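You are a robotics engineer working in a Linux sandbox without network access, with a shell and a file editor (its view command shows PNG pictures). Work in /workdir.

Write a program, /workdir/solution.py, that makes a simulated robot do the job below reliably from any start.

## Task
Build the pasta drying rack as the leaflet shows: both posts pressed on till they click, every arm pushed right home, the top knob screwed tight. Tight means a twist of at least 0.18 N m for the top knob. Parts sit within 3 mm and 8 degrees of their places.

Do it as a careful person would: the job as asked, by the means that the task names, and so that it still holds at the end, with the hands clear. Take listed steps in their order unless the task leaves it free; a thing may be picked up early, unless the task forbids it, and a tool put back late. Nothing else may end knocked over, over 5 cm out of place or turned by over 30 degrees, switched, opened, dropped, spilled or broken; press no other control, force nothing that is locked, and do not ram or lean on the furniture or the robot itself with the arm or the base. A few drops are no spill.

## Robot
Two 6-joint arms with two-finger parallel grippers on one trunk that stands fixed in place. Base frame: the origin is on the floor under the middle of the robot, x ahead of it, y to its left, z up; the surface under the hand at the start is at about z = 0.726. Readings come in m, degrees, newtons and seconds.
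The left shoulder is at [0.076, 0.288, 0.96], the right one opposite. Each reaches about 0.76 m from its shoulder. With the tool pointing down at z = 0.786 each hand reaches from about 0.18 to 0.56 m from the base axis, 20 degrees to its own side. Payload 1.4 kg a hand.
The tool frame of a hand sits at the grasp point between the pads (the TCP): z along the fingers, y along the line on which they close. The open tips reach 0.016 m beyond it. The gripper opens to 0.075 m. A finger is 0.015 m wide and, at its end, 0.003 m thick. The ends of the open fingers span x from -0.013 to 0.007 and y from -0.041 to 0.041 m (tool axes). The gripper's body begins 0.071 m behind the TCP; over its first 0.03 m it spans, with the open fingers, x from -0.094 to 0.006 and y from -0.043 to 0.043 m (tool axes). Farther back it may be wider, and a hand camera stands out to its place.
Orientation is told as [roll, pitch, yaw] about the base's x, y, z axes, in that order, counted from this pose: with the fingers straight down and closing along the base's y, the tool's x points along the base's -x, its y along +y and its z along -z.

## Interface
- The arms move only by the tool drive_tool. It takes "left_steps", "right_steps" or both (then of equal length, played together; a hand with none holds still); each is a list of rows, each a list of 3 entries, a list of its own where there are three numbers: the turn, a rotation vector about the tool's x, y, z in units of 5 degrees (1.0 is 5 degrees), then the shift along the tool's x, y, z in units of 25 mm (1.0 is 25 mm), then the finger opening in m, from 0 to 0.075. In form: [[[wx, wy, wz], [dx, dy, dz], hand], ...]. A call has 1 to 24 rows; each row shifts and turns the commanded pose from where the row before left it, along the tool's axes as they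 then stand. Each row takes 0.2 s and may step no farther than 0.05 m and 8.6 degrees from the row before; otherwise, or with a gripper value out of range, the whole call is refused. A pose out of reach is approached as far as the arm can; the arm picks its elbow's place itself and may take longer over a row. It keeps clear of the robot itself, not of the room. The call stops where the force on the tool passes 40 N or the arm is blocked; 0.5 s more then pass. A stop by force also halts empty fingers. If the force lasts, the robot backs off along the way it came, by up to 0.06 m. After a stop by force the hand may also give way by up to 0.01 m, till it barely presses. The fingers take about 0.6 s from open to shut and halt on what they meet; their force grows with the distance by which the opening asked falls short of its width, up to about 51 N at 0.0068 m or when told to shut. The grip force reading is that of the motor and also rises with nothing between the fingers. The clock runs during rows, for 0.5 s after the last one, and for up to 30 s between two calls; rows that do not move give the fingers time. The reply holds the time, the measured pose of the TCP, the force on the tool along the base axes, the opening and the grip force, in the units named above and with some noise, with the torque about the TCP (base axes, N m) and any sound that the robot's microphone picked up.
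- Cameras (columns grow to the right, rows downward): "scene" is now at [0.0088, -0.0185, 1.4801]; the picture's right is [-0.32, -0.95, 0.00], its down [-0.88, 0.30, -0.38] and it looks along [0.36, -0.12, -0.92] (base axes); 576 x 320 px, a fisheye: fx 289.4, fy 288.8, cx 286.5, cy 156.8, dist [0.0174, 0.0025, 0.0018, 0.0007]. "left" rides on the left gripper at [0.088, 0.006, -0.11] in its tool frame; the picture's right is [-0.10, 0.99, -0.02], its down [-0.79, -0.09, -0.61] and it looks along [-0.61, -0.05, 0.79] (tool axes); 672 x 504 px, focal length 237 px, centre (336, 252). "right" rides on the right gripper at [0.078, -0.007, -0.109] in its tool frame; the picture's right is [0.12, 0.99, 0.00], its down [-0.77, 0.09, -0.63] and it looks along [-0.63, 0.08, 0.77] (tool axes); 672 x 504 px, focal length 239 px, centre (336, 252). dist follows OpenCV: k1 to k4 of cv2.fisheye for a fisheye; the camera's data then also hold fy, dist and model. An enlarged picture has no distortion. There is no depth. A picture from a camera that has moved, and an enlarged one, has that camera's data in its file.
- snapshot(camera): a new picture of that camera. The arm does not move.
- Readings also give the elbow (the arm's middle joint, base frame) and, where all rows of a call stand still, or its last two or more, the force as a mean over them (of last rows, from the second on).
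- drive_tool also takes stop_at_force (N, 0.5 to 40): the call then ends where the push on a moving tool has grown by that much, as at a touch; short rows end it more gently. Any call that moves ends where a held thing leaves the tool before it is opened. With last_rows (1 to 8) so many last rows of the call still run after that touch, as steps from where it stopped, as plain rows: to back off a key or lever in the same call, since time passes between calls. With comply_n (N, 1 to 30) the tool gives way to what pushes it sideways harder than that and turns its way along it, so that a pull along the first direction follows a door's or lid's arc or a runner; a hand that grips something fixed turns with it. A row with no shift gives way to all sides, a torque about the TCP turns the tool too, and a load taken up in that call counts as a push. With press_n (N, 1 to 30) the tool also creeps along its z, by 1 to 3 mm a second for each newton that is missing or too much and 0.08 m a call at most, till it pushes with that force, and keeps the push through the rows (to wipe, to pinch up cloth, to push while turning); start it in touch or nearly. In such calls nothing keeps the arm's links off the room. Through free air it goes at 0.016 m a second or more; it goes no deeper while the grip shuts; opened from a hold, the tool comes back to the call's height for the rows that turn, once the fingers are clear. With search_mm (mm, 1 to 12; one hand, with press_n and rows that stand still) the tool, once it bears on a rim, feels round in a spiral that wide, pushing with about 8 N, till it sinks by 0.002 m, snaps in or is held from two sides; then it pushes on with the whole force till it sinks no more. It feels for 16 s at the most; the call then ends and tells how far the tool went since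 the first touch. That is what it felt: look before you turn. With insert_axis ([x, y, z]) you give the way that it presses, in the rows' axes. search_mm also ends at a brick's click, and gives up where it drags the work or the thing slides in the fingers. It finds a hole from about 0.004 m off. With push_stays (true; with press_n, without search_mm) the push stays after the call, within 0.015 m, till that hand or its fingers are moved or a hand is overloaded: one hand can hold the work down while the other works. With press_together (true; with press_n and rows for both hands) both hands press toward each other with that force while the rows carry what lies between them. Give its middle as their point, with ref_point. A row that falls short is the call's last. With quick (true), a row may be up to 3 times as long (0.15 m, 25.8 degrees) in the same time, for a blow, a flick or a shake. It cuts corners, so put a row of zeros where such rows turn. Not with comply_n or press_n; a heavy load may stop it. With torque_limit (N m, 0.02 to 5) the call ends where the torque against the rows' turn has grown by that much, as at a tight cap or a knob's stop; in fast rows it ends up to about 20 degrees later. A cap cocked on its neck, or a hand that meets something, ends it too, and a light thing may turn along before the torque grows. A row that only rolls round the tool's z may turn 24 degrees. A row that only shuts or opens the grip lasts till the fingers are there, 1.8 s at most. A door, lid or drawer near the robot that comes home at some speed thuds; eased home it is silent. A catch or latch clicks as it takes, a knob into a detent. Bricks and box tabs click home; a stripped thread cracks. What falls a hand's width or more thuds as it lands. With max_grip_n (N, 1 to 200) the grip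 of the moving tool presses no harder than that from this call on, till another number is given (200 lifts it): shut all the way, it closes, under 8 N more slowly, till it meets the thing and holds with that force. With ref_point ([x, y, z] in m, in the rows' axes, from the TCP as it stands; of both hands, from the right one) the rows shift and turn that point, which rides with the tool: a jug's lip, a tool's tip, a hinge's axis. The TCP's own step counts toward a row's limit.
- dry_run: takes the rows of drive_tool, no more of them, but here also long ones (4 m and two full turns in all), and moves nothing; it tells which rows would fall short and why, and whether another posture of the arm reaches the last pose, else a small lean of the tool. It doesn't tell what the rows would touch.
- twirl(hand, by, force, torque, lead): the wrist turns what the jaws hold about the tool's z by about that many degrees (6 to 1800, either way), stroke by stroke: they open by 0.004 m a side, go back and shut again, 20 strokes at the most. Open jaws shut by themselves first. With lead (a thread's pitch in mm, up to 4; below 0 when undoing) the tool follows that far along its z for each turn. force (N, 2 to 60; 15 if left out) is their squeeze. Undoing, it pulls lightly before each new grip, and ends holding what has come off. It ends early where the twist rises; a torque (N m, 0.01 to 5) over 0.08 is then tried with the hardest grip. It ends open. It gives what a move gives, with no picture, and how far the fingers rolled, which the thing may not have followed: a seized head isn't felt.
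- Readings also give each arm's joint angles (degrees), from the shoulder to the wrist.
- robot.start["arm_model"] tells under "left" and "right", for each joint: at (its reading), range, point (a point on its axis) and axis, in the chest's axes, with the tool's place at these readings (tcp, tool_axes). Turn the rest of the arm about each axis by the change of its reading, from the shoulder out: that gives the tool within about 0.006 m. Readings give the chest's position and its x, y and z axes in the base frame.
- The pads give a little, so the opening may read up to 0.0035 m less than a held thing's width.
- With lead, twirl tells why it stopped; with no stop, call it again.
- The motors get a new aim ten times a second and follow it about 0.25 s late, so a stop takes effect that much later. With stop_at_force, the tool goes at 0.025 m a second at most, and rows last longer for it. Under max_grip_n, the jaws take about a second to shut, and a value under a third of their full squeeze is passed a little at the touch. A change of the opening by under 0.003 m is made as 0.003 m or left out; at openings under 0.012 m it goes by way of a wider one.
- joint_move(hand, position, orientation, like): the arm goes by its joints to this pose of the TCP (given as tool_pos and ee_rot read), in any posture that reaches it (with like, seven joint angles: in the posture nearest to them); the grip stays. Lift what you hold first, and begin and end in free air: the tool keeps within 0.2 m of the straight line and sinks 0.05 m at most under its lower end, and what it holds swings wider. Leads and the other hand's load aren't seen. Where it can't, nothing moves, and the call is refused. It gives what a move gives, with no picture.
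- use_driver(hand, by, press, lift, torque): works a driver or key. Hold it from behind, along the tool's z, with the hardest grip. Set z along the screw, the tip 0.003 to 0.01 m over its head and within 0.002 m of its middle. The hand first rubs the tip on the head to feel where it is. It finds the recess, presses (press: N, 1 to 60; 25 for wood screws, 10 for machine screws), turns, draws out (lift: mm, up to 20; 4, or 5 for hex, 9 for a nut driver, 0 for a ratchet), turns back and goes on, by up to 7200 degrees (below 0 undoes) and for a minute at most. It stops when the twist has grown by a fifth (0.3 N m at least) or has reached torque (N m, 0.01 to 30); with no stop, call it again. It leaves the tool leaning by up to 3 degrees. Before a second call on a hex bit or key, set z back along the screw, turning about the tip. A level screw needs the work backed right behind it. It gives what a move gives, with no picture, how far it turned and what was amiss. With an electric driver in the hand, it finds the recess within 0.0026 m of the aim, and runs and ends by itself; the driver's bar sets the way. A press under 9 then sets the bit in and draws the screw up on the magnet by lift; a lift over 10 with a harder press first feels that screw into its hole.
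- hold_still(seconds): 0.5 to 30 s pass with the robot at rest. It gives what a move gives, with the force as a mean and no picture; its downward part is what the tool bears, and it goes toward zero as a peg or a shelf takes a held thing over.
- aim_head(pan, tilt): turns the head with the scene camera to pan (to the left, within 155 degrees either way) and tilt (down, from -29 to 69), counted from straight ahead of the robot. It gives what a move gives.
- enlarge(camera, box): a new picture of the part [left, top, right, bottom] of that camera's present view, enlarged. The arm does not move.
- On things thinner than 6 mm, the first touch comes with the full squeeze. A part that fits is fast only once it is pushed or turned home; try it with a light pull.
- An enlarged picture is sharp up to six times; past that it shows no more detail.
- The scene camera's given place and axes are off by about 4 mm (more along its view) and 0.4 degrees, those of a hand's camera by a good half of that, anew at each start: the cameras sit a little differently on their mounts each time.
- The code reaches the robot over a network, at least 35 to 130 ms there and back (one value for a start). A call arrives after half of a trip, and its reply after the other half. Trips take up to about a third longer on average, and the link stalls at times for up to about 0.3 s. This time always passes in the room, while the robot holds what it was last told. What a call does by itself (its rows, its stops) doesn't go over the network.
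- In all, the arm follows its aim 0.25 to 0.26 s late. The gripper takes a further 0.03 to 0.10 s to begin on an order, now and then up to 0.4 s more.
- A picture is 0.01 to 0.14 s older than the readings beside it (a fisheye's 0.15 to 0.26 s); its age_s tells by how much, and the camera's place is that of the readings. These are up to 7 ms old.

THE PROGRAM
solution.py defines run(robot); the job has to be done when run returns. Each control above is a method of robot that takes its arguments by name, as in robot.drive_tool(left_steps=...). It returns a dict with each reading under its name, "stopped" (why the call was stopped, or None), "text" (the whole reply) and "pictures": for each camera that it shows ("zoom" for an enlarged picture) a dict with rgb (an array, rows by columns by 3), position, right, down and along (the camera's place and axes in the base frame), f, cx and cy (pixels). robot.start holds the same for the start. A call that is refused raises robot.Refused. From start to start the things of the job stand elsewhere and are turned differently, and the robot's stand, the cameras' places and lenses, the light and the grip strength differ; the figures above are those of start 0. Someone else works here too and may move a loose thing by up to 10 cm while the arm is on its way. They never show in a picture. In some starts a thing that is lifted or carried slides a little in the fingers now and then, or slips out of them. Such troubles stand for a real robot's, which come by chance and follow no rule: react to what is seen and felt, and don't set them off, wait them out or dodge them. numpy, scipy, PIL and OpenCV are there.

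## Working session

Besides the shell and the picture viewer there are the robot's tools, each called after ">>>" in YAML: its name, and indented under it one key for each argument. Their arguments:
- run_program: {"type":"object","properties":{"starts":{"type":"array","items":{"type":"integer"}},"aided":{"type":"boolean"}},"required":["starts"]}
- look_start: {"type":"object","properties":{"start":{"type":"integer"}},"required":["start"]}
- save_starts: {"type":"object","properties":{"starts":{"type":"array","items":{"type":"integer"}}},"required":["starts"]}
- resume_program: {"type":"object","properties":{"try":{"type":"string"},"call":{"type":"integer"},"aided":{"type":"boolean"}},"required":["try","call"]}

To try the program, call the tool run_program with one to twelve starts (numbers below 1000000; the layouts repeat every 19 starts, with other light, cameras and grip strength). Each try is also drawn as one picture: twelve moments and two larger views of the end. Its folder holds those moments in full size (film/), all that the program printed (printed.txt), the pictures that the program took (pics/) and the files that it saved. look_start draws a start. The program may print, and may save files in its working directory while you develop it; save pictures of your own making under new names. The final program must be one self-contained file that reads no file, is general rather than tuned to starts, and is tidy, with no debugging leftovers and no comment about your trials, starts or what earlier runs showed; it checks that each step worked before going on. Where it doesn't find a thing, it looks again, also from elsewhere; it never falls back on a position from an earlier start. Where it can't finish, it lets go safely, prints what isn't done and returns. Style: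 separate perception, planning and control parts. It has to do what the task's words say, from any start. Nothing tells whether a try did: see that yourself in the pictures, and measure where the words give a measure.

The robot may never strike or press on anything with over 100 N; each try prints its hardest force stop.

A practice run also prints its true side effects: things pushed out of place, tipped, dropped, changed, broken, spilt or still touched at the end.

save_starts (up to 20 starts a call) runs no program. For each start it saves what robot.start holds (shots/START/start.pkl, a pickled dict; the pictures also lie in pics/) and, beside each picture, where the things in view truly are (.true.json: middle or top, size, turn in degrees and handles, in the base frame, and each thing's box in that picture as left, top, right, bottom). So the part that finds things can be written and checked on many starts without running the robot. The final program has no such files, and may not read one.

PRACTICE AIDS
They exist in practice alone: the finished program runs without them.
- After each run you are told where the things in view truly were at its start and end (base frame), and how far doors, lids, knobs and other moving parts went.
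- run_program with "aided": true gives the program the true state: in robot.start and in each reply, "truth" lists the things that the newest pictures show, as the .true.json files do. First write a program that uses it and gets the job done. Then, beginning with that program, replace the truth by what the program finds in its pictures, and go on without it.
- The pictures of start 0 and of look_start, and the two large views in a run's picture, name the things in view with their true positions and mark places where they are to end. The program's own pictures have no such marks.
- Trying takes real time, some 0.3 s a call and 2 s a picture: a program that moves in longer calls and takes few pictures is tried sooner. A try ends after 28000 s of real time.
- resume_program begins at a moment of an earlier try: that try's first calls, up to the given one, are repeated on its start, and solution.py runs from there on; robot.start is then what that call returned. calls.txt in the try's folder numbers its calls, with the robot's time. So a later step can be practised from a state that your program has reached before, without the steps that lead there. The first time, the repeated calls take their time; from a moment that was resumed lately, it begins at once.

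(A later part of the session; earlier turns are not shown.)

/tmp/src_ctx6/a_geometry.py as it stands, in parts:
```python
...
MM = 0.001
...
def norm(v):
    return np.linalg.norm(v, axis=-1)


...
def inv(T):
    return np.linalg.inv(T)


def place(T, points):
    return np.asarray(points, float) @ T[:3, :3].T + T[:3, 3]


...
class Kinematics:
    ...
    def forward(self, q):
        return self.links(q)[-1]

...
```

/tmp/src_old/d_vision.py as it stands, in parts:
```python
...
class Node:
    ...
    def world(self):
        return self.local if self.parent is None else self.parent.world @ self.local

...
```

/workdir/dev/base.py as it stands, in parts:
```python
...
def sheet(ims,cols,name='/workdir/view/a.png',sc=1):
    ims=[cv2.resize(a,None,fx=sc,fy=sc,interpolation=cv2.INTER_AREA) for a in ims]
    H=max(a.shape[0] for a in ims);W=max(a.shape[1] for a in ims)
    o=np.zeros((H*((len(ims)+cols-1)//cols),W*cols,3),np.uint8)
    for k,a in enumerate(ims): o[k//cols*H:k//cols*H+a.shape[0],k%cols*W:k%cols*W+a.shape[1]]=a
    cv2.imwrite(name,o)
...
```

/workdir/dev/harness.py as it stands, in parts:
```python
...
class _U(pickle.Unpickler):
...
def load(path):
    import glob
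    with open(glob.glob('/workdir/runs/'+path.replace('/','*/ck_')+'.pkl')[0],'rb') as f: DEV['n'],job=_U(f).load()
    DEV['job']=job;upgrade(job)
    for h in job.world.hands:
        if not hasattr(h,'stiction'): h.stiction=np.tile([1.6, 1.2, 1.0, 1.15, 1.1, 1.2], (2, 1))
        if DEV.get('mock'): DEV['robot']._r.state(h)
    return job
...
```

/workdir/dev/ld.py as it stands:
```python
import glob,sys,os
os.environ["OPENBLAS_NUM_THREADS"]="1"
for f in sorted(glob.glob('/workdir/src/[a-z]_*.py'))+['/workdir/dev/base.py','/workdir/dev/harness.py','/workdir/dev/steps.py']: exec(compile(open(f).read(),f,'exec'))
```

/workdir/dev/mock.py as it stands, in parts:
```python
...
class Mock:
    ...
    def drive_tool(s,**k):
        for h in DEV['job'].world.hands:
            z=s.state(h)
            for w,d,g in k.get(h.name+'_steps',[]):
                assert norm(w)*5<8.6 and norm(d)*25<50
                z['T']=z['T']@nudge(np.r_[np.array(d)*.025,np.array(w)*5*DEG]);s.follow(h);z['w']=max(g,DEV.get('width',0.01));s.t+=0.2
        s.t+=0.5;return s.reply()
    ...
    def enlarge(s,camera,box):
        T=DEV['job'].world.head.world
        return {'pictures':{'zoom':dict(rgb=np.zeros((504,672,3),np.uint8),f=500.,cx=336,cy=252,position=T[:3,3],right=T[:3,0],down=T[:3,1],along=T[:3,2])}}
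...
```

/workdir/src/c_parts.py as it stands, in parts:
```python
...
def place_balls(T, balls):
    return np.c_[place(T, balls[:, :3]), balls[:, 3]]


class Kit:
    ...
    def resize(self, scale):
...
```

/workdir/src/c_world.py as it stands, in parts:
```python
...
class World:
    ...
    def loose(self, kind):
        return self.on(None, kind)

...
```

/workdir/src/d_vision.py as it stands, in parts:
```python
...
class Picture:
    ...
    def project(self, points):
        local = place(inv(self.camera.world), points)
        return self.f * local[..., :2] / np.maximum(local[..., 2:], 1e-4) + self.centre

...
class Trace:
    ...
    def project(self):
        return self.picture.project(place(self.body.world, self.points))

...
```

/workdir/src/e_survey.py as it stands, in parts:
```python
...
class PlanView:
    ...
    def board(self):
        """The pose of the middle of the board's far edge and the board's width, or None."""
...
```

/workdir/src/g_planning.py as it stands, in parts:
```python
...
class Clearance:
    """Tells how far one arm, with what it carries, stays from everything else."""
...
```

```bash
cd /workdir && dev/lg 044_start101 'lean\|creep\|checkpoint' | grep -E "take|hold" | cut -c1-170; cat dev/base.py | head -60; cat dev/steps.py | head -30; sed -n 215,219p runs/044_start102/calls.txt | cut -c1-600
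```

```text
#54 hold foot right 0.7 38.5 tilt 180 63 [0.289 -0.034 0.741]
#61 take foot (([0. , 0.3, 0.3, -0.4, -0.4, 0.4]), 0.0394)
#72 hold foot right 0.7 38.5 tilt 180 63 [0.289 -0.034 0.741]
#78 take foot (([0.6, -0.5, -0.4, -0. , 0.2, 0.2]), 0.0394)
#89 hold foot right 0.7 38.5 tilt 180 63 [0.29 -0.036 0.741]
#95 take foot (([0.4, -0.3, -0.2, -0.2, -0.4, 0.2]), 0.0394)
#106 hold foot right 0.7 38.5 tilt 180 63 [0.291 -0.037 0.741]
#112 take foot (([-0.6, -0.2, -0.2, -0. , -0.7, -0. ]), 0.0394)
#123 hold foot left 0.7 38.3 tilt 170 63 [0.292 -0.036 0.741]
#129 take foot (([0.1, 1. , 1. , 0.5, -0.1, 0.1]), 0.0395)
#140 hold foot right 0.7 38.5 tilt 180 63 [0.291 -0.037 0.741]
#146 take foot (([0.5, -0. , -0.2, -0.3, -0.2, 0.3]), 0.0394)
#157 hold foot left 0.6 38.3 tilt 170 63 [0.292 -0.04 0.741]
#164 take foot (([0.9, 0.7, -0.2, 0.5, 0.5, -0.2]), 0.0438)
import time, pickle, os
np.set_printoptions(precision=3,suppress=True,linewidth=170)
def TP(p,e=(0,0,0)): return read_pose({'a_ee_rot':e,'a_tool_pos':p},'a')
def rpy_of(T): return Rotation.from_matrix(T[:3,:3]@np.diag([-1.,1,-1])).as_euler('xyz',degrees=True)
def proj(c,P):
    P=np.atleast_2d(P)-c['position'];x,y,z=P@c['right'],P@c['down'],P@c['along']
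    if c.get('model')=='fisheye':
        r=np.hypot(x,y);th=np.arctan2(r,z);k=c['dist'];td=th*(1+k[0]*th**2+k[1]*th**4+k[2]*th**6+k[3]*th**8)
        return np.c_[c['cx']+c['f']*td*x/r,c['cy']+c['fy']*td*y/r]
    return np.c_[c['cx']+c['f']*x/z,c['cy']+c['f']*y/z]
def campose(c): return pose(Rotation.from_matrix(np.c_[c['right'],c['down'],c['along']]).as_matrix(),c['position'])
def draw(fit,pic,gamma=0.65,up=1):
    im=(255*(pic.rgb[:,:,::-1]/255.)**gamma).astype(np.uint8).copy()
    if up!=1: im=cv2.resize(im,None,fx=up,fy=up,interpolation=cv2.INTER_CUBIC)
    for t in fit.traces:
        if t.picture is pic:
            tr=t.match(np.hypot(0.5*t.per_mm,2.0))[1] if hasattr(t,'values') else np.ones(len(t))
            for p,w in zip(t.project(),tr):
                cv2.circle(im,tuple(int(round(x*8)) for x in np.clip((p+0.5)*up-0.5,-5000,5000)),7,(0,255,0) if w>0.25 else (0,0,255),-1,cv2.LINE_AA,3)
    return im
def sheet(ims,cols,name='/workdir/view/a.png',sc=1):
    ims=[cv2.resize(a,None,fx=sc,fy=sc,interpolation=cv2.INTER_AREA) for a in ims]
    H=max(a.shape[0] for a in ims);W=max(a.shape[1] for a in ims)
    o=np.zeros((H*((len(ims)+cols-1)//cols),W*cols,3),np.uint8)
    for k,a in enumerate(ims): o[k//cols*H:k//cols*H+a.shape[0],k%cols*W:k%cols*W+a.shape[1]]=a
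    cv2.imwrite(name,o)
def truth(s):
    import json
    th={}
    for c in ['scene','left','right']:
        for t in json.load(open(f'/workdir/shots/{s%19}/pics/000_{c}.true.json'))['things']: th[(t['name'],tuple(t['centre']))]=t
    return list(th.values())
def loadpic(path):
    import json
    c={k:(np.array(v) if isinstance(v,list) else v) for k,v in json.load(open(path+'.json')).items()}
    c['rgb']=cv2.imread(path+'.png')[:,:,::-1].copy();return c
def st(h):
    say(h.name[0],'p',(h.tool.world[:3,3]/MM).round(1),'F',h.force,'w %.1f'%(h.width/MM),'q',(h.joints/DEG).round())
def sup(fit,*groups): return ' '.join('/'.join('%.2f(%d)'%fit.support(g,p) for p in fit.pictures) for g in groups)
def radii(job):
    r=job.link.robot.snapshot(camera='scene');t=r.get('truth') or []
    t=t['things'] if isinstance(t,dict) else t
    up=[x for x in t if x['centre'][2]>0.86]
    hubs=[np.array(x['centre']) for x in up if 'hub' in x['name']]
    if hubs: log('truth',hubs[0],*['%.1f/%.0f'%(1e3*norm((x['centre']-hubs[0])[:2]),1e3*(x['centre'][2]-hubs[0][2])) for x in up if 'arm' in x['name']])
def upgrade(job):
    w=job.world
    for h in w.hands: h.__dict__.setdefault('flex',np.zeros(6));h.__dict__.setdefault('mate',None);h.fingers[0].shape=finger_shape(1);h.fingers[1].shape=finger_shape(-1)
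    w.kit.resize(w.kit.mm/MM)
    for p in w.parts:
        p.__dict__.setdefault('clicked',False)
        if not hasattr(p,'home'):
            p.seat,p.home=None,False
            if isinstance(p.parent,Part): p.seat=min(w.kit.seats(p.kind,p.parent.kind),key=lambda S:norm(gap(inv(S)@p.local)));p.home=True
    if not hasattr(job,'skills'): job.skills=Skills(w,job.eyes,job.planner,job.control);job.site=None
def retry(job,f,n=4):
    for k in range(n):
        try:
            if k: job.recover(k==1)
            return f()
        except Trouble as t: say('trouble:',t)
    raise SystemExit
215 325.1 s drive_tool
216 326.3 s drive_tool
217 327.7 s drive_tool
218 329.1 s drive_tool
219 330.5 s drive_tool
```

```bash
cd /workdir && cat > dev/u.py <<'E'
def run(robot):
    r=robot.start
    def pr(r,tag): print(tag,{k:v for k,v in r.items() if 'width' in k or 'grip' in k or k.endswith('_force')})
    pr(r,'start');print(r['text'][-500:])
    for k in range(2): pr(robot.hold_still(seconds=1),'still')
    z=robot.enlarge(camera='right',box=[236,180,436,330])['pictures']['zoom'];cv2.imwrite('z0.png',z['rgb'][:,:,::-1])
    pr(robot.drive_tool(right_steps=[[[0,0,0],[0,0,0],0.0]]*3),'again')
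    pr(robot.drive_tool(right_steps=[[[0,0,0],[0,0,-0.2],0.0]]*3),'lift')
    z=robot.enlarge(camera='right',box=[236,180,436,330])['pictures']['zoom'];cv2.imwrite('z1.png',z['rgb'][:,:,::-1])
E
dev/mk dev/u.py
```

```text
(no output)
```

>>> resume_program:
  try: "044_start101"
  call: 61

```text
start 101: the program ran to its end; ended at 111 s after 6 calls; force stops 0; side effects: rack foot is still touched; picture: runs/045_start101/film.png
truly, at the start (base frame, m): rack foot middle [0.294, -0.028, 0.743], turned -176.0 degrees; six-sided hub middle [0.471, 0.249, 0.735], turned -112.0 degrees; drying arm middle [0.275, 0.093, 0.741], turned -177.0 degrees; drying arm middle [0.272, 0.134, 0.741], turned -177.0 degrees; drying arm middle [0.27, 0.176, 0.741], turned -177.0 degrees; drying arm middle [0.267, 0.218, 0.741], turned -177.0 degrees; drying arm middle [0.265, 0.259, 0.741], turned -177.0 degrees; drying arm middle [0.262, 0.301, 0.741], turned -177.0 degrees; six-sided hub middle [0.5, -0.308, 0.736], turned -12.0 degrees; drying arm middle [0.293, -0.225, 0.741], turned -177.0 degrees; drying arm middle [0.296, -0.266, 0.741], turned -177.0 degrees; drying arm middle [0.298, -0.308, 0.741], turned -177.0 degrees; drying arm middle [0.301, -0.35, 0.741], turned -177.0 degrees; drying arm middle [0.303, -0.391, 0.741], turned -177.0 degrees; drying arm middle [0.306, -0.433, 0.741], turned 3.0 degrees; long post middle [0.407, -0.059, 0.74], turned -176.0 degrees
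truly, at the end (base frame, m): rack foot middle [0.292, -0.03, 0.744], turned -171.0 degrees; six-sided hub middle [0.471, 0.249, 0.735], turned -112.0 degrees; drying arm middle [0.275, 0.093, 0.741], turned -177.0 degrees; drying arm middle [0.272, 0.134, 0.741], turned -177.0 degrees; drying arm middle [0.27, 0.176, 0.741], turned -177.0 degrees; drying arm middle [0.267, 0.218, 0.741], turned -177.0 degrees; drying arm middle [0.265, 0.259, 0.741], turned -177.0 degrees; drying arm middle [0.262, 0.301, 0.741], turned -177.0 degrees; six-sided hub middle [0.5, -0.308, 0.736], turned -12.0 degrees; drying arm middle [0.293, -0.225, 0.741], turned -177.0 degrees; drying arm middle [0.296, -0.266, 0.741], turned -177.0 degrees; drying arm middle [0.298, -0.308, 0.741], turned -177.0 degrees; drying arm middle [0.301, -0.35, 0.741], turned -177.0 degrees; drying arm middle [0.306, -0.433, 0.741], turned 3.0 degrees; long post middle [0.407, -0.059, 0.74], turned -177.0 degrees; short post middle [0.411, 0.083, 0.765], turned -123.0 degrees
start {'left_force': [0.8, -2.0, -3.1], 'left_width': 0.075, 'left_grip_force': 0.0, 'right_force': [0.3, 0.2, 0.1], 'right_width': 0.0394, 'right_grip_force': 55.9}
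.2849, -0.0164, 0.7626]
right_ee_rot: [0.6, -4.3, 96.1]
right_force: [0.3, 0.2, 0.1]
right_mean force: [0.19, 0.76, -0.17]
right_ft_torque: [-0.06, -0.01, -0.06]
right_width: 0.0394
right_grip_force: 55.9
right_joint angles: [54.7, 39.2, 0.0, 103.7, 34.4, 86.7, -41.4]
right_elbow: [0.1681, -0.148, 1.1649]
right joints allow a turn about the tool's z of: [170.0, -70.0]
chest position: [0.0, 0.0001, 0.9599]
chest axes: [[1.0, 0.0, 0.0], [0.0, 1.0, 0.0], [0.0, 0.0, 1.0]]
head pan, tilt: [0.0, 58.1]
still {'left_force': [0.9, -1.6, -2.8], 'left_width': 0.075, 'left_grip_force': 0.1, 'right_force': [-0.1, 0.3, 0.1], 'right_width': 0.0394, 'right_grip_force': 56.2}
still {'left_force': [0.3, -0.5, -4.3], 'left_width': 0.075, 'left_grip_force': 0.1, 'right_force': [0.8, 1.0, 0.4], 'right_width': 0.0394, 'right_grip_force': 55.7}
again {'left_force': [1.2, -1.6, -3.5], 'left_width': 0.075, 'left_grip_force': 0.0, 'right_force': [-0.4, 0.4, 0.9], 'right_width': 0.0394, 'right_grip_force': 55.4}
lift {'left_force': [-0.1, -1.9, -3.4], 'left_width': 0.075, 'left_grip_force': 0.0, 'right_force': [2.0, 2.4, -3.8], 'right_width': 0.0394, 'right_grip_force': 56.0}
```

>>> resume_program:
  try: "044_start102"
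  call: 217

```text
start 102: the program ran to its end; ended at 334 s after 6 calls; force stops 0; side effects: rack board is still touched; rack arm4 is still touched; picture: runs/046_start102/film.png
truly, at the start (base frame, m): rack foot middle [0.291, -0.078, 0.747], turned 176.0 degrees; six-sided hub middle [0.49, 0.233, 0.743], turned 96.0 degrees; drying arm middle [0.308, 0.109, 0.745], turned -1.0 degrees; drying arm middle [0.309, 0.151, 0.745], turned 179.0 degrees; drying arm middle [0.309, 0.192, 0.745], turned 179.0 degrees; drying arm middle [0.31, 0.233, 0.745], turned 179.0 degrees; drying arm middle [0.31, 0.275, 0.745], turned 179.0 degrees; drying arm middle [0.311, 0.316, 0.745], turned 179.0 degrees; six-sided hub middle [0.464, -0.331, 0.743], turned 114.0 degrees; drying arm middle [0.304, -0.207, 0.745], turned -1.0 degrees; drying arm middle [0.304, -0.248, 0.745], turned 179.0 degrees; drying arm middle [0.303, -0.289, 0.745], turned 179.0 degrees; drying arm middle [0.303, -0.331, 0.745], turned 179.0 degrees; drying arm middle [0.302, -0.372, 0.745], turned 179.0 degrees; drying arm middle [0.302, -0.414, 0.745], turned 179.0 degrees; long post middle [0.429, -0.05, 0.744], turned -180.0 degrees
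truly, at the end (base frame, m): rack foot middle [0.309, -0.037, 0.747], turned 86.0 degrees; six-sided hub middle [0.309, -0.037, 0.911], turned 89.0 degrees; drying arm middle [0.308, 0.109, 0.745], turned -1.0 degrees; drying arm middle [0.309, 0.151, 0.745], turned 179.0 degrees; drying arm middle [0.309, 0.192, 0.745], turned 179.0 degrees; drying arm middle [0.31, 0.233, 0.745], turned 179.0 degrees; drying arm middle [0.31, 0.274, 0.745], turned 179.0 degrees; drying arm middle [0.311, 0.316, 0.745], turned 179.0 degrees; six-sided hub middle [0.465, -0.331, 0.743], turned 114.0 degrees; drying arm middle [0.304, -0.207, 0.745], turned -1.0 degrees; drying arm middle [0.304, -0.248, 0.745], turned 179.0 degrees; drying arm middle [0.303, -0.289, 0.745], turned 179.0 degrees; drying arm middle [0.303, -0.331, 0.745], turned 179.0 degrees; drying arm middle [0.302, -0.372, 0.745], turned 179.0 degrees; drying arm middle [0.302, -0.414, 0.745], turned 179.0 degrees; long post middle [0.309, -0.037, 0.843], turned 90.0 degrees
start {'left_force': [-1.8, -0.9, 0.2], 'left_width': 0.0105, 'left_grip_force': 56.8, 'right_force': [3.7, 1.6, 0.2], 'right_width': 0.017, 'right_grip_force': 56.8}
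force: [3.7, 1.6, 0.2]
right_mean force: [2.92, 1.32, -0.37]
right_ft_torque: [-0.18, -0.03, 0.14]
right_width: 0.017
right_grip_force: 56.8
right_joint angles: [13.0, 57.6, 0.0, 88.2, 64.8, 81.6, 12.2]
right_elbow: [0.2969, -0.2451, 1.1019]
left joints allow a turn about the tool's z of: [130.0, -120.0]
right joints allow a turn about the tool's z of: [110.0, -130.0]
chest position: [-0.0001, -0.0, 0.96]
chest axes: [[1.0, 0.0, 0.0], [0.0, 1.0, 0.0], [0.0, 0.0, 1.0]]
head pan, tilt: [0.1, 58.0]
still {'left_force': [-1.2, 0.4, 0.2], 'left_width': 0.0105, 'left_grip_force': 56.8, 'right_force': [1.8, 1.3, -0.4], 'right_width': 0.017, 'right_grip_force': 57.3}
still {'left_force': [-0.7, -0.4, -0.2], 'left_width': 0.0105, 'left_grip_force': 57.0, 'right_force': [2.9, 0.8, -0.3], 'right_width': 0.017, 'right_grip_force': 57.3}
again {'left_force': [-0.9, 0.7, 1.0], 'left_width': 0.0105, 'left_grip_force': 56.9, 'right_force': [2.0, 0.7, -0.3], 'right_width': 0.017, 'right_grip_force': 57.4}
lift {'left_force': [-1.1, 0.8, -0.4], 'left_width': 0.0105, 'left_grip_force': 56.9, 'right_force': [-10.9, -0.5, -4.2], 'right_width': 0.017, 'right_grip_force': 56.9}
```

```bash
cd /workdir && python -c "
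import cv2,numpy as np
exec(open('dev/ld.py').read())
sheet([cv2.imread(f'runs/{r}/z{k}.png') for r in ('045_start101','046_start102') for k in (0,1)],2)
"
```

```text
(no output)
```

View /workdir/view/a.png

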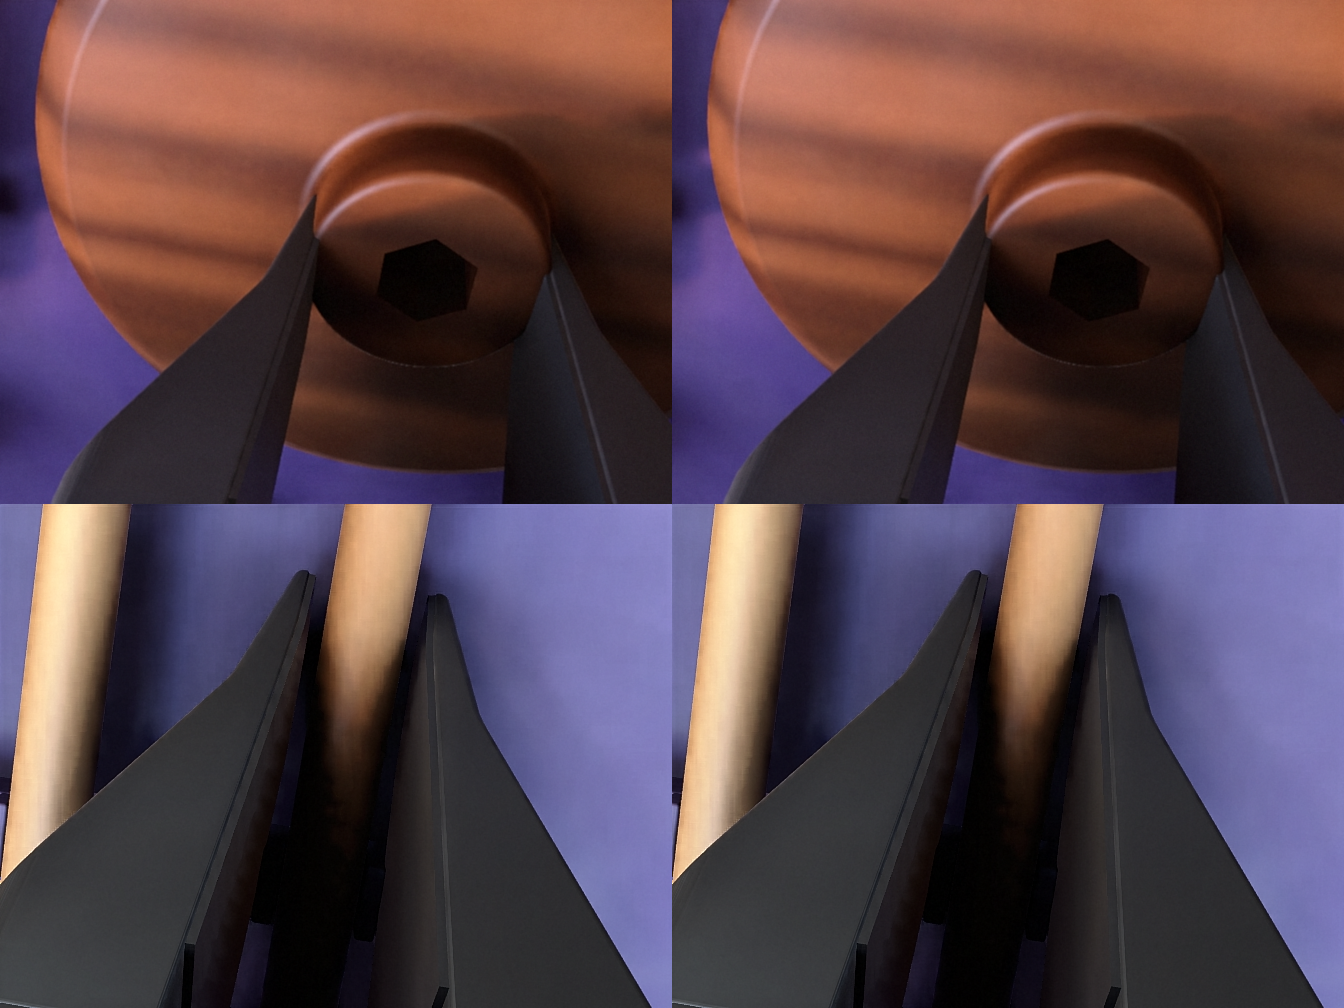

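```bash
cd /workdir && cat dev/ld.py; grep -E "locate arm" runs/044_start102/dev.txt | tail -4; ls runs/044_start102/ | grep -E "^(f|k)109[0-9]"
```

```text
import glob,sys,os
os.environ["OPENBLAS_NUM_THREADS"]="1"
for f in sorted(glob.glob('/workdir/src/[a-z]_*.py'))+['/workdir/dev/base.py','/workdir/dev/harness.py','/workdir/dev/steps.py']: exec(compile(open(f).read(),f,'exec'))
#1007 locate arm 0.99(128) 0.91(242) 0.99 [-3.4 -1.3 -2.5  0.1 -0.5 -1.9]
#1008 locate arm 0.98(114) 0.98(233) 0.98 [-2.3  0.2  1.  -0.2 -0.1  0.5]
#1095 locate arm 0.99(128) 0.99(167) 0.99 [-0.4  0.3 -1.2 -0.2 -0.1 -0.5]
#1096 locate arm 0.98(114) 0.99(143) 0.98 [-1.3  1.2  1.3 -0.3 -0.1  0. ]
f1095_115_0.jpg
f1096_116_0.jpg
k1095_115_.pkl
k1096_116_.pkl
```

```bash
cd /workdir && cat > /tmp/a.py <<'E'
exec(open('dev/ld.py').read())
ims=[]
for n in ('k1095_115_','k1096_116_'):
    fit,w=_U(open(f'runs/044_start102/{n}.pkl','rb')).load()
    p=fit.pictures[0]
    im=(255*(p.rgb[:,:,::-1]/255.)**0.6).astype(np.uint8).copy()
    ims.append(im)
    for a in w.loose('arm'): print((place(inv(w.board.world),a.middle)/w.kit.mm).round(1))
    print(place(inv(w.board.world),p.camera.world[:3,3])/w.kit.mm)
sheet(ims,2)
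E
python /tmp/a.py; sed -n 1,80p src/d_vision.py
```

```text
[ -23.9 -348.7   13.5]
[-27.4 269.8  13.6]
[-19.844 274.875 199.234]
[ -24.8 -348.5   13.5]
[-27.4 269.8  13.6]
[ -26.147 -350.036  197.234]
# ======================================================================================
# Perception: fitting the edges of modelled bodies to pictures
# ======================================================================================


class Picture:
    """An undistorted picture with its camera."""

    def __init__(self, data, camera):
        self.rgb, self.camera = data["rgb"], camera
        self.f, self.centre = data["f"], np.array([data["cx"], data["cy"]]) - 0.5
        self.size = np.array(self.rgb.shape[1::-1])
        self.blockers, self._levels = [], {}

    def project(self, points):
        local = place(inv(self.camera.world), points)
        return self.f * local[..., :2] / np.maximum(local[..., 2:], 1e-4) + self.centre

    def rays(self, pixels):
        plane = (np.asarray(pixels, float) - self.centre) / self.f
        return unit(np.concatenate([plane, np.ones_like(plane[..., :1])], -1) @ self.camera.world[:3, :3].T)

    def at_height(self, pixels, z):
        eye, rays = self.camera.world[:3, 3], self.rays(pixels)
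        return eye + rays * (z - eye[2]) / rays[..., 2:]

    def shows(self, pixels, border=3):
        return ((pixels > border) & (pixels < self.size - border)).all(-1)

    def sample(self, blur, pixels):
        if blur not in self._levels:
            self._levels[blur] = cv2.GaussianBlur(self.rgb.astype(np.float32), (0, 0), blur)
        maps = np.asarray(pixels, np.float32).reshape(len(pixels), -1, 2)
        values = cv2.remap(self._levels[blur], maps, None, cv2.INTER_LINEAR, borderMode=cv2.BORDER_REPLICATE)
        return values.reshape(np.shape(pixels)[:-1] + (3,))


def tone(rgb):
    """Brightness and two colour differences, logarithmic so that shade doesn't matter."""
    return np.log(rgb + 25) @ np.float32([[1 / 3, 1, -0.5], [1 / 3, 0, 1], [1 / 3, -1, -0.5]])


class Trace:
    """The edge samples of one body that one picture should show."""

    def __init__(self, picture, body, blockers, most=260):
        self.picture, self.body = picture, body
        eye, T = picture.camera.world[:3, 3], body.world
        points, tangents, outward, weight = body.shape.outline(place(inv(T), eye))
        world = place(T, points)
        keep = np.flatnonzero(picture.shows(picture.project(world)))
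        for other in [*blockers, *picture.blockers]:
            if len(keep):
                back = inv(other.world)
                margin = other.shape.slack if other is not body else -0.3 * MM
                keep = keep[~other.shape.hides(place(back, eye), place(back, world[keep]), margin)]
        self.seen = len(keep)
        if len(keep) > most:
            keep = keep[np.linspace(0, len(keep) - 1, most).astype(int)]
        self.points, self.weight = points[keep], weight[keep]
        self.pixels = self.project()
        along = unit(picture.project(place(T, self.points + 1e-4 * tangents[keep])) - self.pixels)
        outside = picture.project(place(T, self.points + 1e-4 * outward[keep])) - self.pixels
        self.normal = along[:, ::-1] * (1, -1)
        self.normal[(self.normal * outside).sum(1) < 0] *= -1
        self.rim = np.abs(tangents[keep, 2]) < 0.5
        self.per_mm = picture.f * MM / np.median(norm(world[keep] - eye)) if len(keep) else 1.0

    def __len__(self):
        return len(self.points)

    def project(self):
        return self.picture.project(place(self.body.world, self.points))

    def strength(self, before, after, inside):
        """How much a step of colour looks like this body's edge, from 0 to 1."""
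        step = np.square(after - before).sum(-1)
        value = 0.6 * step / (step + 0.035 ** 2) + 0.4 * step / (step + 0.2 ** 2)
        if self.body.shape.pale:
            value = value * np.clip((inside[..., 1] - 0.02) / 0.15, 0.15, 1)
```

View /workdir/view/a.png

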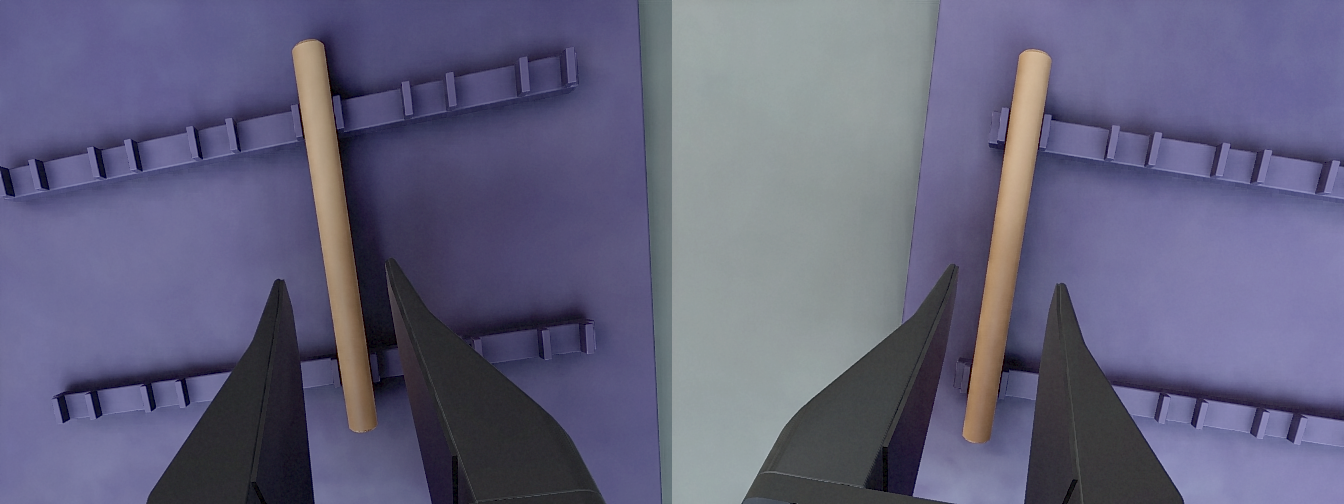

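```bash
cd /workdir && cat > /tmp/a.py <<'E'
exec(open('dev/ld.py').read())
ims=[]
fit,w=_U(open(f'runs/044_start102/k1095_115_.pkl','rb')).load()
p=fit.pictures[0]
im=(255*(p.rgb[:,:,::-1]/255.)**0.6).astype(np.uint8).copy()
S=6
big=cv2.resize(im,None,fx=S,fy=S,interpolation=cv2.INTER_CUBIC)
for x0 in (22.5,-73):
  for k in range(6):
    for s in (-1,1):
        y0=149.8+40*k+s*7.3
        for z,c in ((8,(0,255,0)),(16,(0,0,255))):
            P=place(w.board.world,np.array([(x0+a*6,y0+b*1.25,z) for a,b in ((1,1),(1,-1),(-1,-1),(-1,1))])*w.kit.mm)
            cv2.polylines(big,[((p.project(P)+.5)*S).astype(np.int32)],True,c,1)
for (x,y) in ((0,130),(490,30),(45,360),(500,300)): ims.append(big[y*S:(y+80)*S,x*S:(x+110)*S])
sheet(ims,2)
E
python /tmp/a.py
```

```text
(no output)
```

View /workdir/view/a.png

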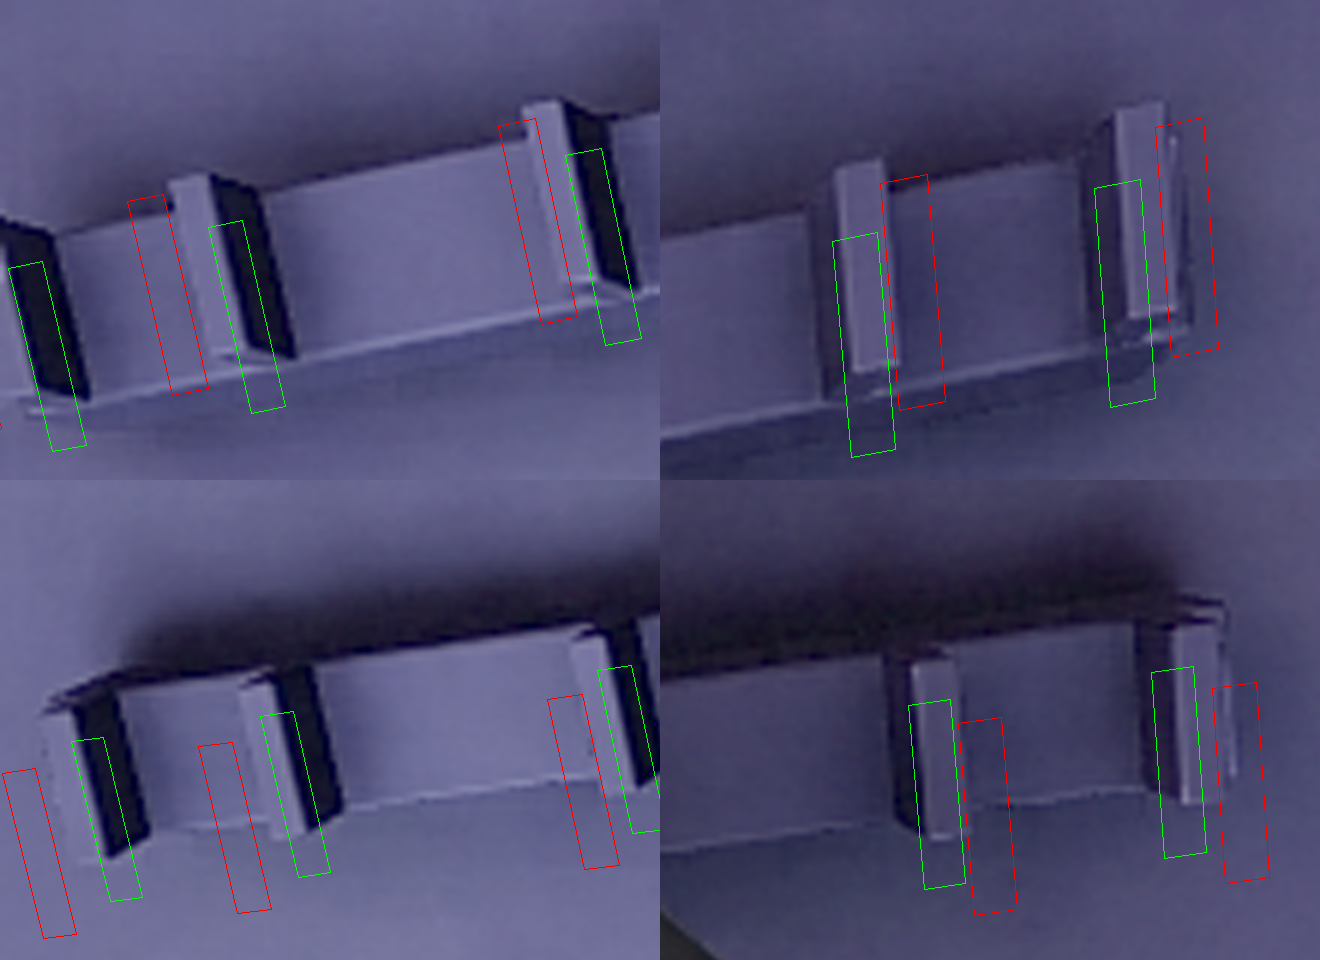

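```bash
cd /workdir && cat > /tmp/a.py <<'E'
exec(open('dev/ld.py').read())
for ck in ('trouble217','trouble243','trouble269','trouble455','trouble581'):
    job=load('044_start102/'+ck);w=job.world;h=w.hands[1]
    B=inv(w.board.world)@h.tool.world
    print(ck,h.width,(B[:3,3]/w.kit.mm).round(1),B[:3,2].round(2))
    y=B[1,3]/w.kit.mm
    for x in (25-6,-70+6,-70-6):
        print('   ',(place(inv(B),np.array([x,y,13])*w.kit.mm)/MM).round(1))
    print(Clearance(w,h,0.03)(h.joints)/MM)
E
python /tmp/a.py
```

```text
trouble217 0.017 [  -9.9 -151.7   19. ] [-0.5   0.01 -0.86]
    [-29.3   0.1  -9.9]
    [45.9 -0.2 34. ]
    [56.8 -0.2 40.4]
[2.952]
trouble243 0.017 [ -10.3 -151.1   19.5] [-0.51  0.   -0.86]
    [-30.    0.2  -9.9]
    [44.9 -0.3 34.7]
    [55.7 -0.3 41.2]
[3.637]
trouble269 0.017 [  -9.6 -151.9   19.7] [-0.5  -0.01 -0.86]
    [-29.5  -0.2  -9. ]
    [45.8  0.4 34.8]
    [56.7  0.5 41.2]
[3.762]
trouble455 0.017 [  -9.3 -191.3   19.6] [-0.5  -0.01 -0.87]
    [-29.2  -0.1  -8.9]
    [46.2  0.3 34.7]
    [57.1  0.3 41. ]
[3.528]
trouble581 0.017 [ -10.5 -230.6   19.7] [-0.51  0.01 -0.86]
    [-30.2   0.3  -9.7]
    [44.8 -0.6 34.7]
    [55.6 -0.7 41.1]
[3.708]
```

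```bash
cd /workdir && cat > /tmp/a.py <<'E'
exec(open('dev/ld.py').read())
import re
for run_,ck in (('044_start102','trouble217'),('044_start100','pair5')):
    job=load(run_+'/'+ck);w=job.world
    J=np.loadtxt(f'runs/{run_}/jl.txt');txt=open(f'runs/{run_}/dev.txt').read()
    bad={int(m) for m in re.findall(r'#(\d+) drive_tool .*other arm',txt)}
    out=[]
    for n in np.unique(J[:,0]):
        R=J[J[:,0]==n]
        if len(R)==2:
            B=[]
            for h,r in zip(w.hands,R):
                T=h.kinematics.forward(r[3:9])
                B.append(np.vstack([place_balls(T@L,s.balls) for L,s in ((np.eye(4),h.tool.shape),(h.camera.local,h.camera.shape),(np.eye(4),h.fingers[0].shape),(np.eye(4),h.fingers[1].shape))]))
            d=(norm(B[0][:,None,:3]-B[1][:,:3])-B[0][:,None,3]-B[1][:,3]).min()
            if d<0.035 or n in bad: out.append('%d:%.0f%s'%(n,d/MM,'!' if n in bad else ''))
    print(run_,*out)
E
python /tmp/a.py;  dev/lg 044_start102 | awk -F'[# ]' '$2>=341 && $2<=366' | cut -c1-170
```

```text
044_start102 346:31 348:23 349:28 350:16 351:18 352:11 353:6 354:9 355:4 356:8 357:3 358:7 359:2 360:5 361:0 362:2! 363:1! 364:21! 365:49!
044_start100 235:26 236:31 237:15 238:22 239:5 240:14 241:-2 242:7 243:-8 244:4 346:33 347:19 348:26 349:8 350:19 351:-2 352:12 353:-12 354:7 355:-16 356:6 357:-16 358:-12 359:29 462:21 463:6 464:0 465:-5 466:-16! 467:24 468:-3 469:2 470:-5! 472:-2 473:8
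#341 look 0.95(446)/0.92(518) 0.96(46)/1.00(50) [0.9 0.6 10. 0.1 -0.1 -0.3] doubt 0.71 [308.8 -36.7 745.8]
#342 lean 3.5999999999999996 True [0.4 0.5 11.8 -0. -0.3 -0.1] [0.8 -0.3 8.9 -0. -0. 0.1] [-1.05 6.89 -2.09] [4.87 -4.95 -0.09]
#343 lean 7.800000000000001 True [0.9 1.1 12. 0. -0.4 0.1] [1. -0.6 8.7 -0.1 -0.1 0. ] [-3.04 12.83 -1.59] [-3.25 -9.51 -1.48]
#344 lean 12 True [1.4 0.8 12.6 0.2 -0.3 10.2] [1.1 -0.3 6.4 0.4 -0.2 9.6] [-5.8 17.33 -2.92] [4.25 -12.54 1.1 ]
#345 lean 12 True [0.7 0.6 10.1 0.1 0. -9.9] [1.5 -1.8 5. -0.6 -0.3 -9.5] [4. 6.88 2.89] [-5.63 -10.38 0.17]
#346 lean 13 True [1.1 0.5 9.8 0.1 -0.2 10.2] [1.3 -0.6 2.4 0.5 -0.3 9.1] [-5.76 17.6 -1.98] [4.5 -14.23 1.7 ]
#347 lean 13 True [-0.1 -0.4 7.3 0.3 -0.1 -10.2] [0.5 -2. 2.3 -1. -0.5 -8.7] [4.56 8.06 3.7 ] [-5.18 -12.02 0.64]
#348 lean 14 True [0.6 -0.1 7.1 -0.1 0. 8.2] [0.1 -0.8 -0.6 0.2 -0. 8.8] [-5.87 18.47 -1.96] [4.56 -14.83 1.12]
#349 lean 14 True [-0.7 -0.5 4.6 0.5 -0.1 -12.2] [0.4 -1.1 -0.9 -1. -0.9 -7.1] [3.58 8.57 4.58] [-5.09 -13.4 2.5 ]
#350 lean 15 True [-0.4 0.5 4.7 0.3 0.1 6.6] [0.7 -0. -2.2 0.6 -0.5 10. ] [-5.75 19.31 -1.9 ] [5.53 -17. 3.11]
#351 lean 15 True [-2.5 -0.1 1.5 0.2 0.5 -13.3] [1.1 -0.6 -1.6 -1.1 -0.9 -6.1] [3.09 9.85 4.48] [-5.22 -13.83 2.42]
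#352 lean 16 True [-2.3 0.5 1.6 0.1 0.3 4.1] [2.8 0.3 -2.7 0.4 -1.1 10.9] [-5.79 20.54 -1.38] [5.12 -17.32 3.25]
#353 lean 16 True [-3.2 -0.6 -1.2 0.4 0. -16.2] [2.8 -0. -1.5 -1.1 -1.4 -5.2] [3.65 10.83 4.03] [-5.17 -13.95 2.23]
#354 lean 16 True [-2.8 0.4 -0.4 -0.1 0.6 3.6] [2.5 0.8 -2.8 0.3 -1.1 11.9] [-5.84 20.26 -1.47] [5.05 -16.1 2.92]
#355 lean 16 True [-3.2 -1.2 -3.1 0.3 0.3 -16.5] [2.9 0.5 -2.1 -1. -1.5 -5. ] [3.68 10.23 4.13] [-5.31 -13.99 1.99]
#356 lean 16 True [-3.2 -0.7 -2.7 -0.1 1.2 2.3] [2.5 1.5 -3.3 0.5 -1.2 12.1] [-5.1 19.76 -1.13] [4.9 -15.89 3.53]
#357 lean 16 True [-3.3 -1.5 -5. 0.1 0.5 -17.5] [2.7 0.6 -2.5 -1. -1.4 -5.2] [3.75 10.16 4.08] [-5.2 -13.15 2.06]
#358 lean 16 True [-3.6 0.1 -4.6 -0.2 1.3 -0.4] [2.3 1. -3. 0.3 -0.9 12.2] [-5.11 19.87 -1.43] [5.04 -15.11 2.87]
#359 lean 16 True [-4. -0.5 -7.1 0.9 0.1 -21.3] [3. 0.1 -2.2 -1. -1.4 -5.3] [3.04 10.08 4.33] [-5.52 -13.63 2.15]
#360 lean 16 True [-4. 0.1 -7. -0.3 1.4 -0.9] [2.8 1.1 -2.7 0.1 -1.1 12.2] [-5.41 19.91 -1.64] [5. -15.24 2.62]
#361 lean 16 True [-4.4 -0.9 -10.1 0.8 0.6 -21.5] [3.6 0.7 -0.8 -0.8 -1.8 -5.1] [2.97 10.35 3.54] [-5.3 -13.34 1.69]
#362 drive_tool {'stopped': 'stopped in row 12 (left hand): the arm was blocked (arm near the other arm); the commanded pose is now the measured one', 'stopped in row 12 
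#362 lean 16 False [-2.7 0.6 -6.4 0.3 -0. -7.2] [5. 2.1 0.2 0.6 -1.4 9.9] [3. -3.4 3.4] [-3.6 0. -0.2]
#363 drive_tool {'left hand out of reach, approached as far as the arm can': 'row 2 (row 2: the arm would meet the other arm; short by 0.021 m and 5.0 degrees)'}
#363 lean 16 False [-2.2 0.8 -6.7 0.4 -0.1 -7.8] [4. 1.6 -1.3 0.2 -1.2 8.3] [3.2 -1.2 3.4] [-5.3 -5.3 -0.7]
#364 drive_tool {'left hand out of reach, approached as far as the arm can': 'row 1 (row 1: the arm would meet the other arm; short by 0.017 m and 4.0 degrees)'}
#364 lean 13 False [-2.1 0. -6.7 0.4 -0.1 -8.1] [2.8 1.3 -3.2 -0.1 -0.7 7.5] [3.3 0.2 3.4] [-5.6 -6.4 -2.2]
#365 drive_tool {'left hand out of reach, approached as far as the arm can': 'row 1 (row 1: the arm would meet the other arm; short by 0.018 m and 4.0 degrees)'}
#365 lean 6.5 False [-2.5 -0.2 -7.6 0.4 0. -8.4] [0.5 0.8 -6.2 -0.5 0.1 6.1] [2.1 2.3 1.5] [-5.4 -8. -4. ]
#366 lean 0 True [-4.8 -1.1 -4.1 0.1 -0.3 -1.6] [-8.5 -2.2 -12.3 -1.1 1.7 -0.2] [-4.81 12.62 -1.4 ] [-4.62 -6.11 -3.69]
```

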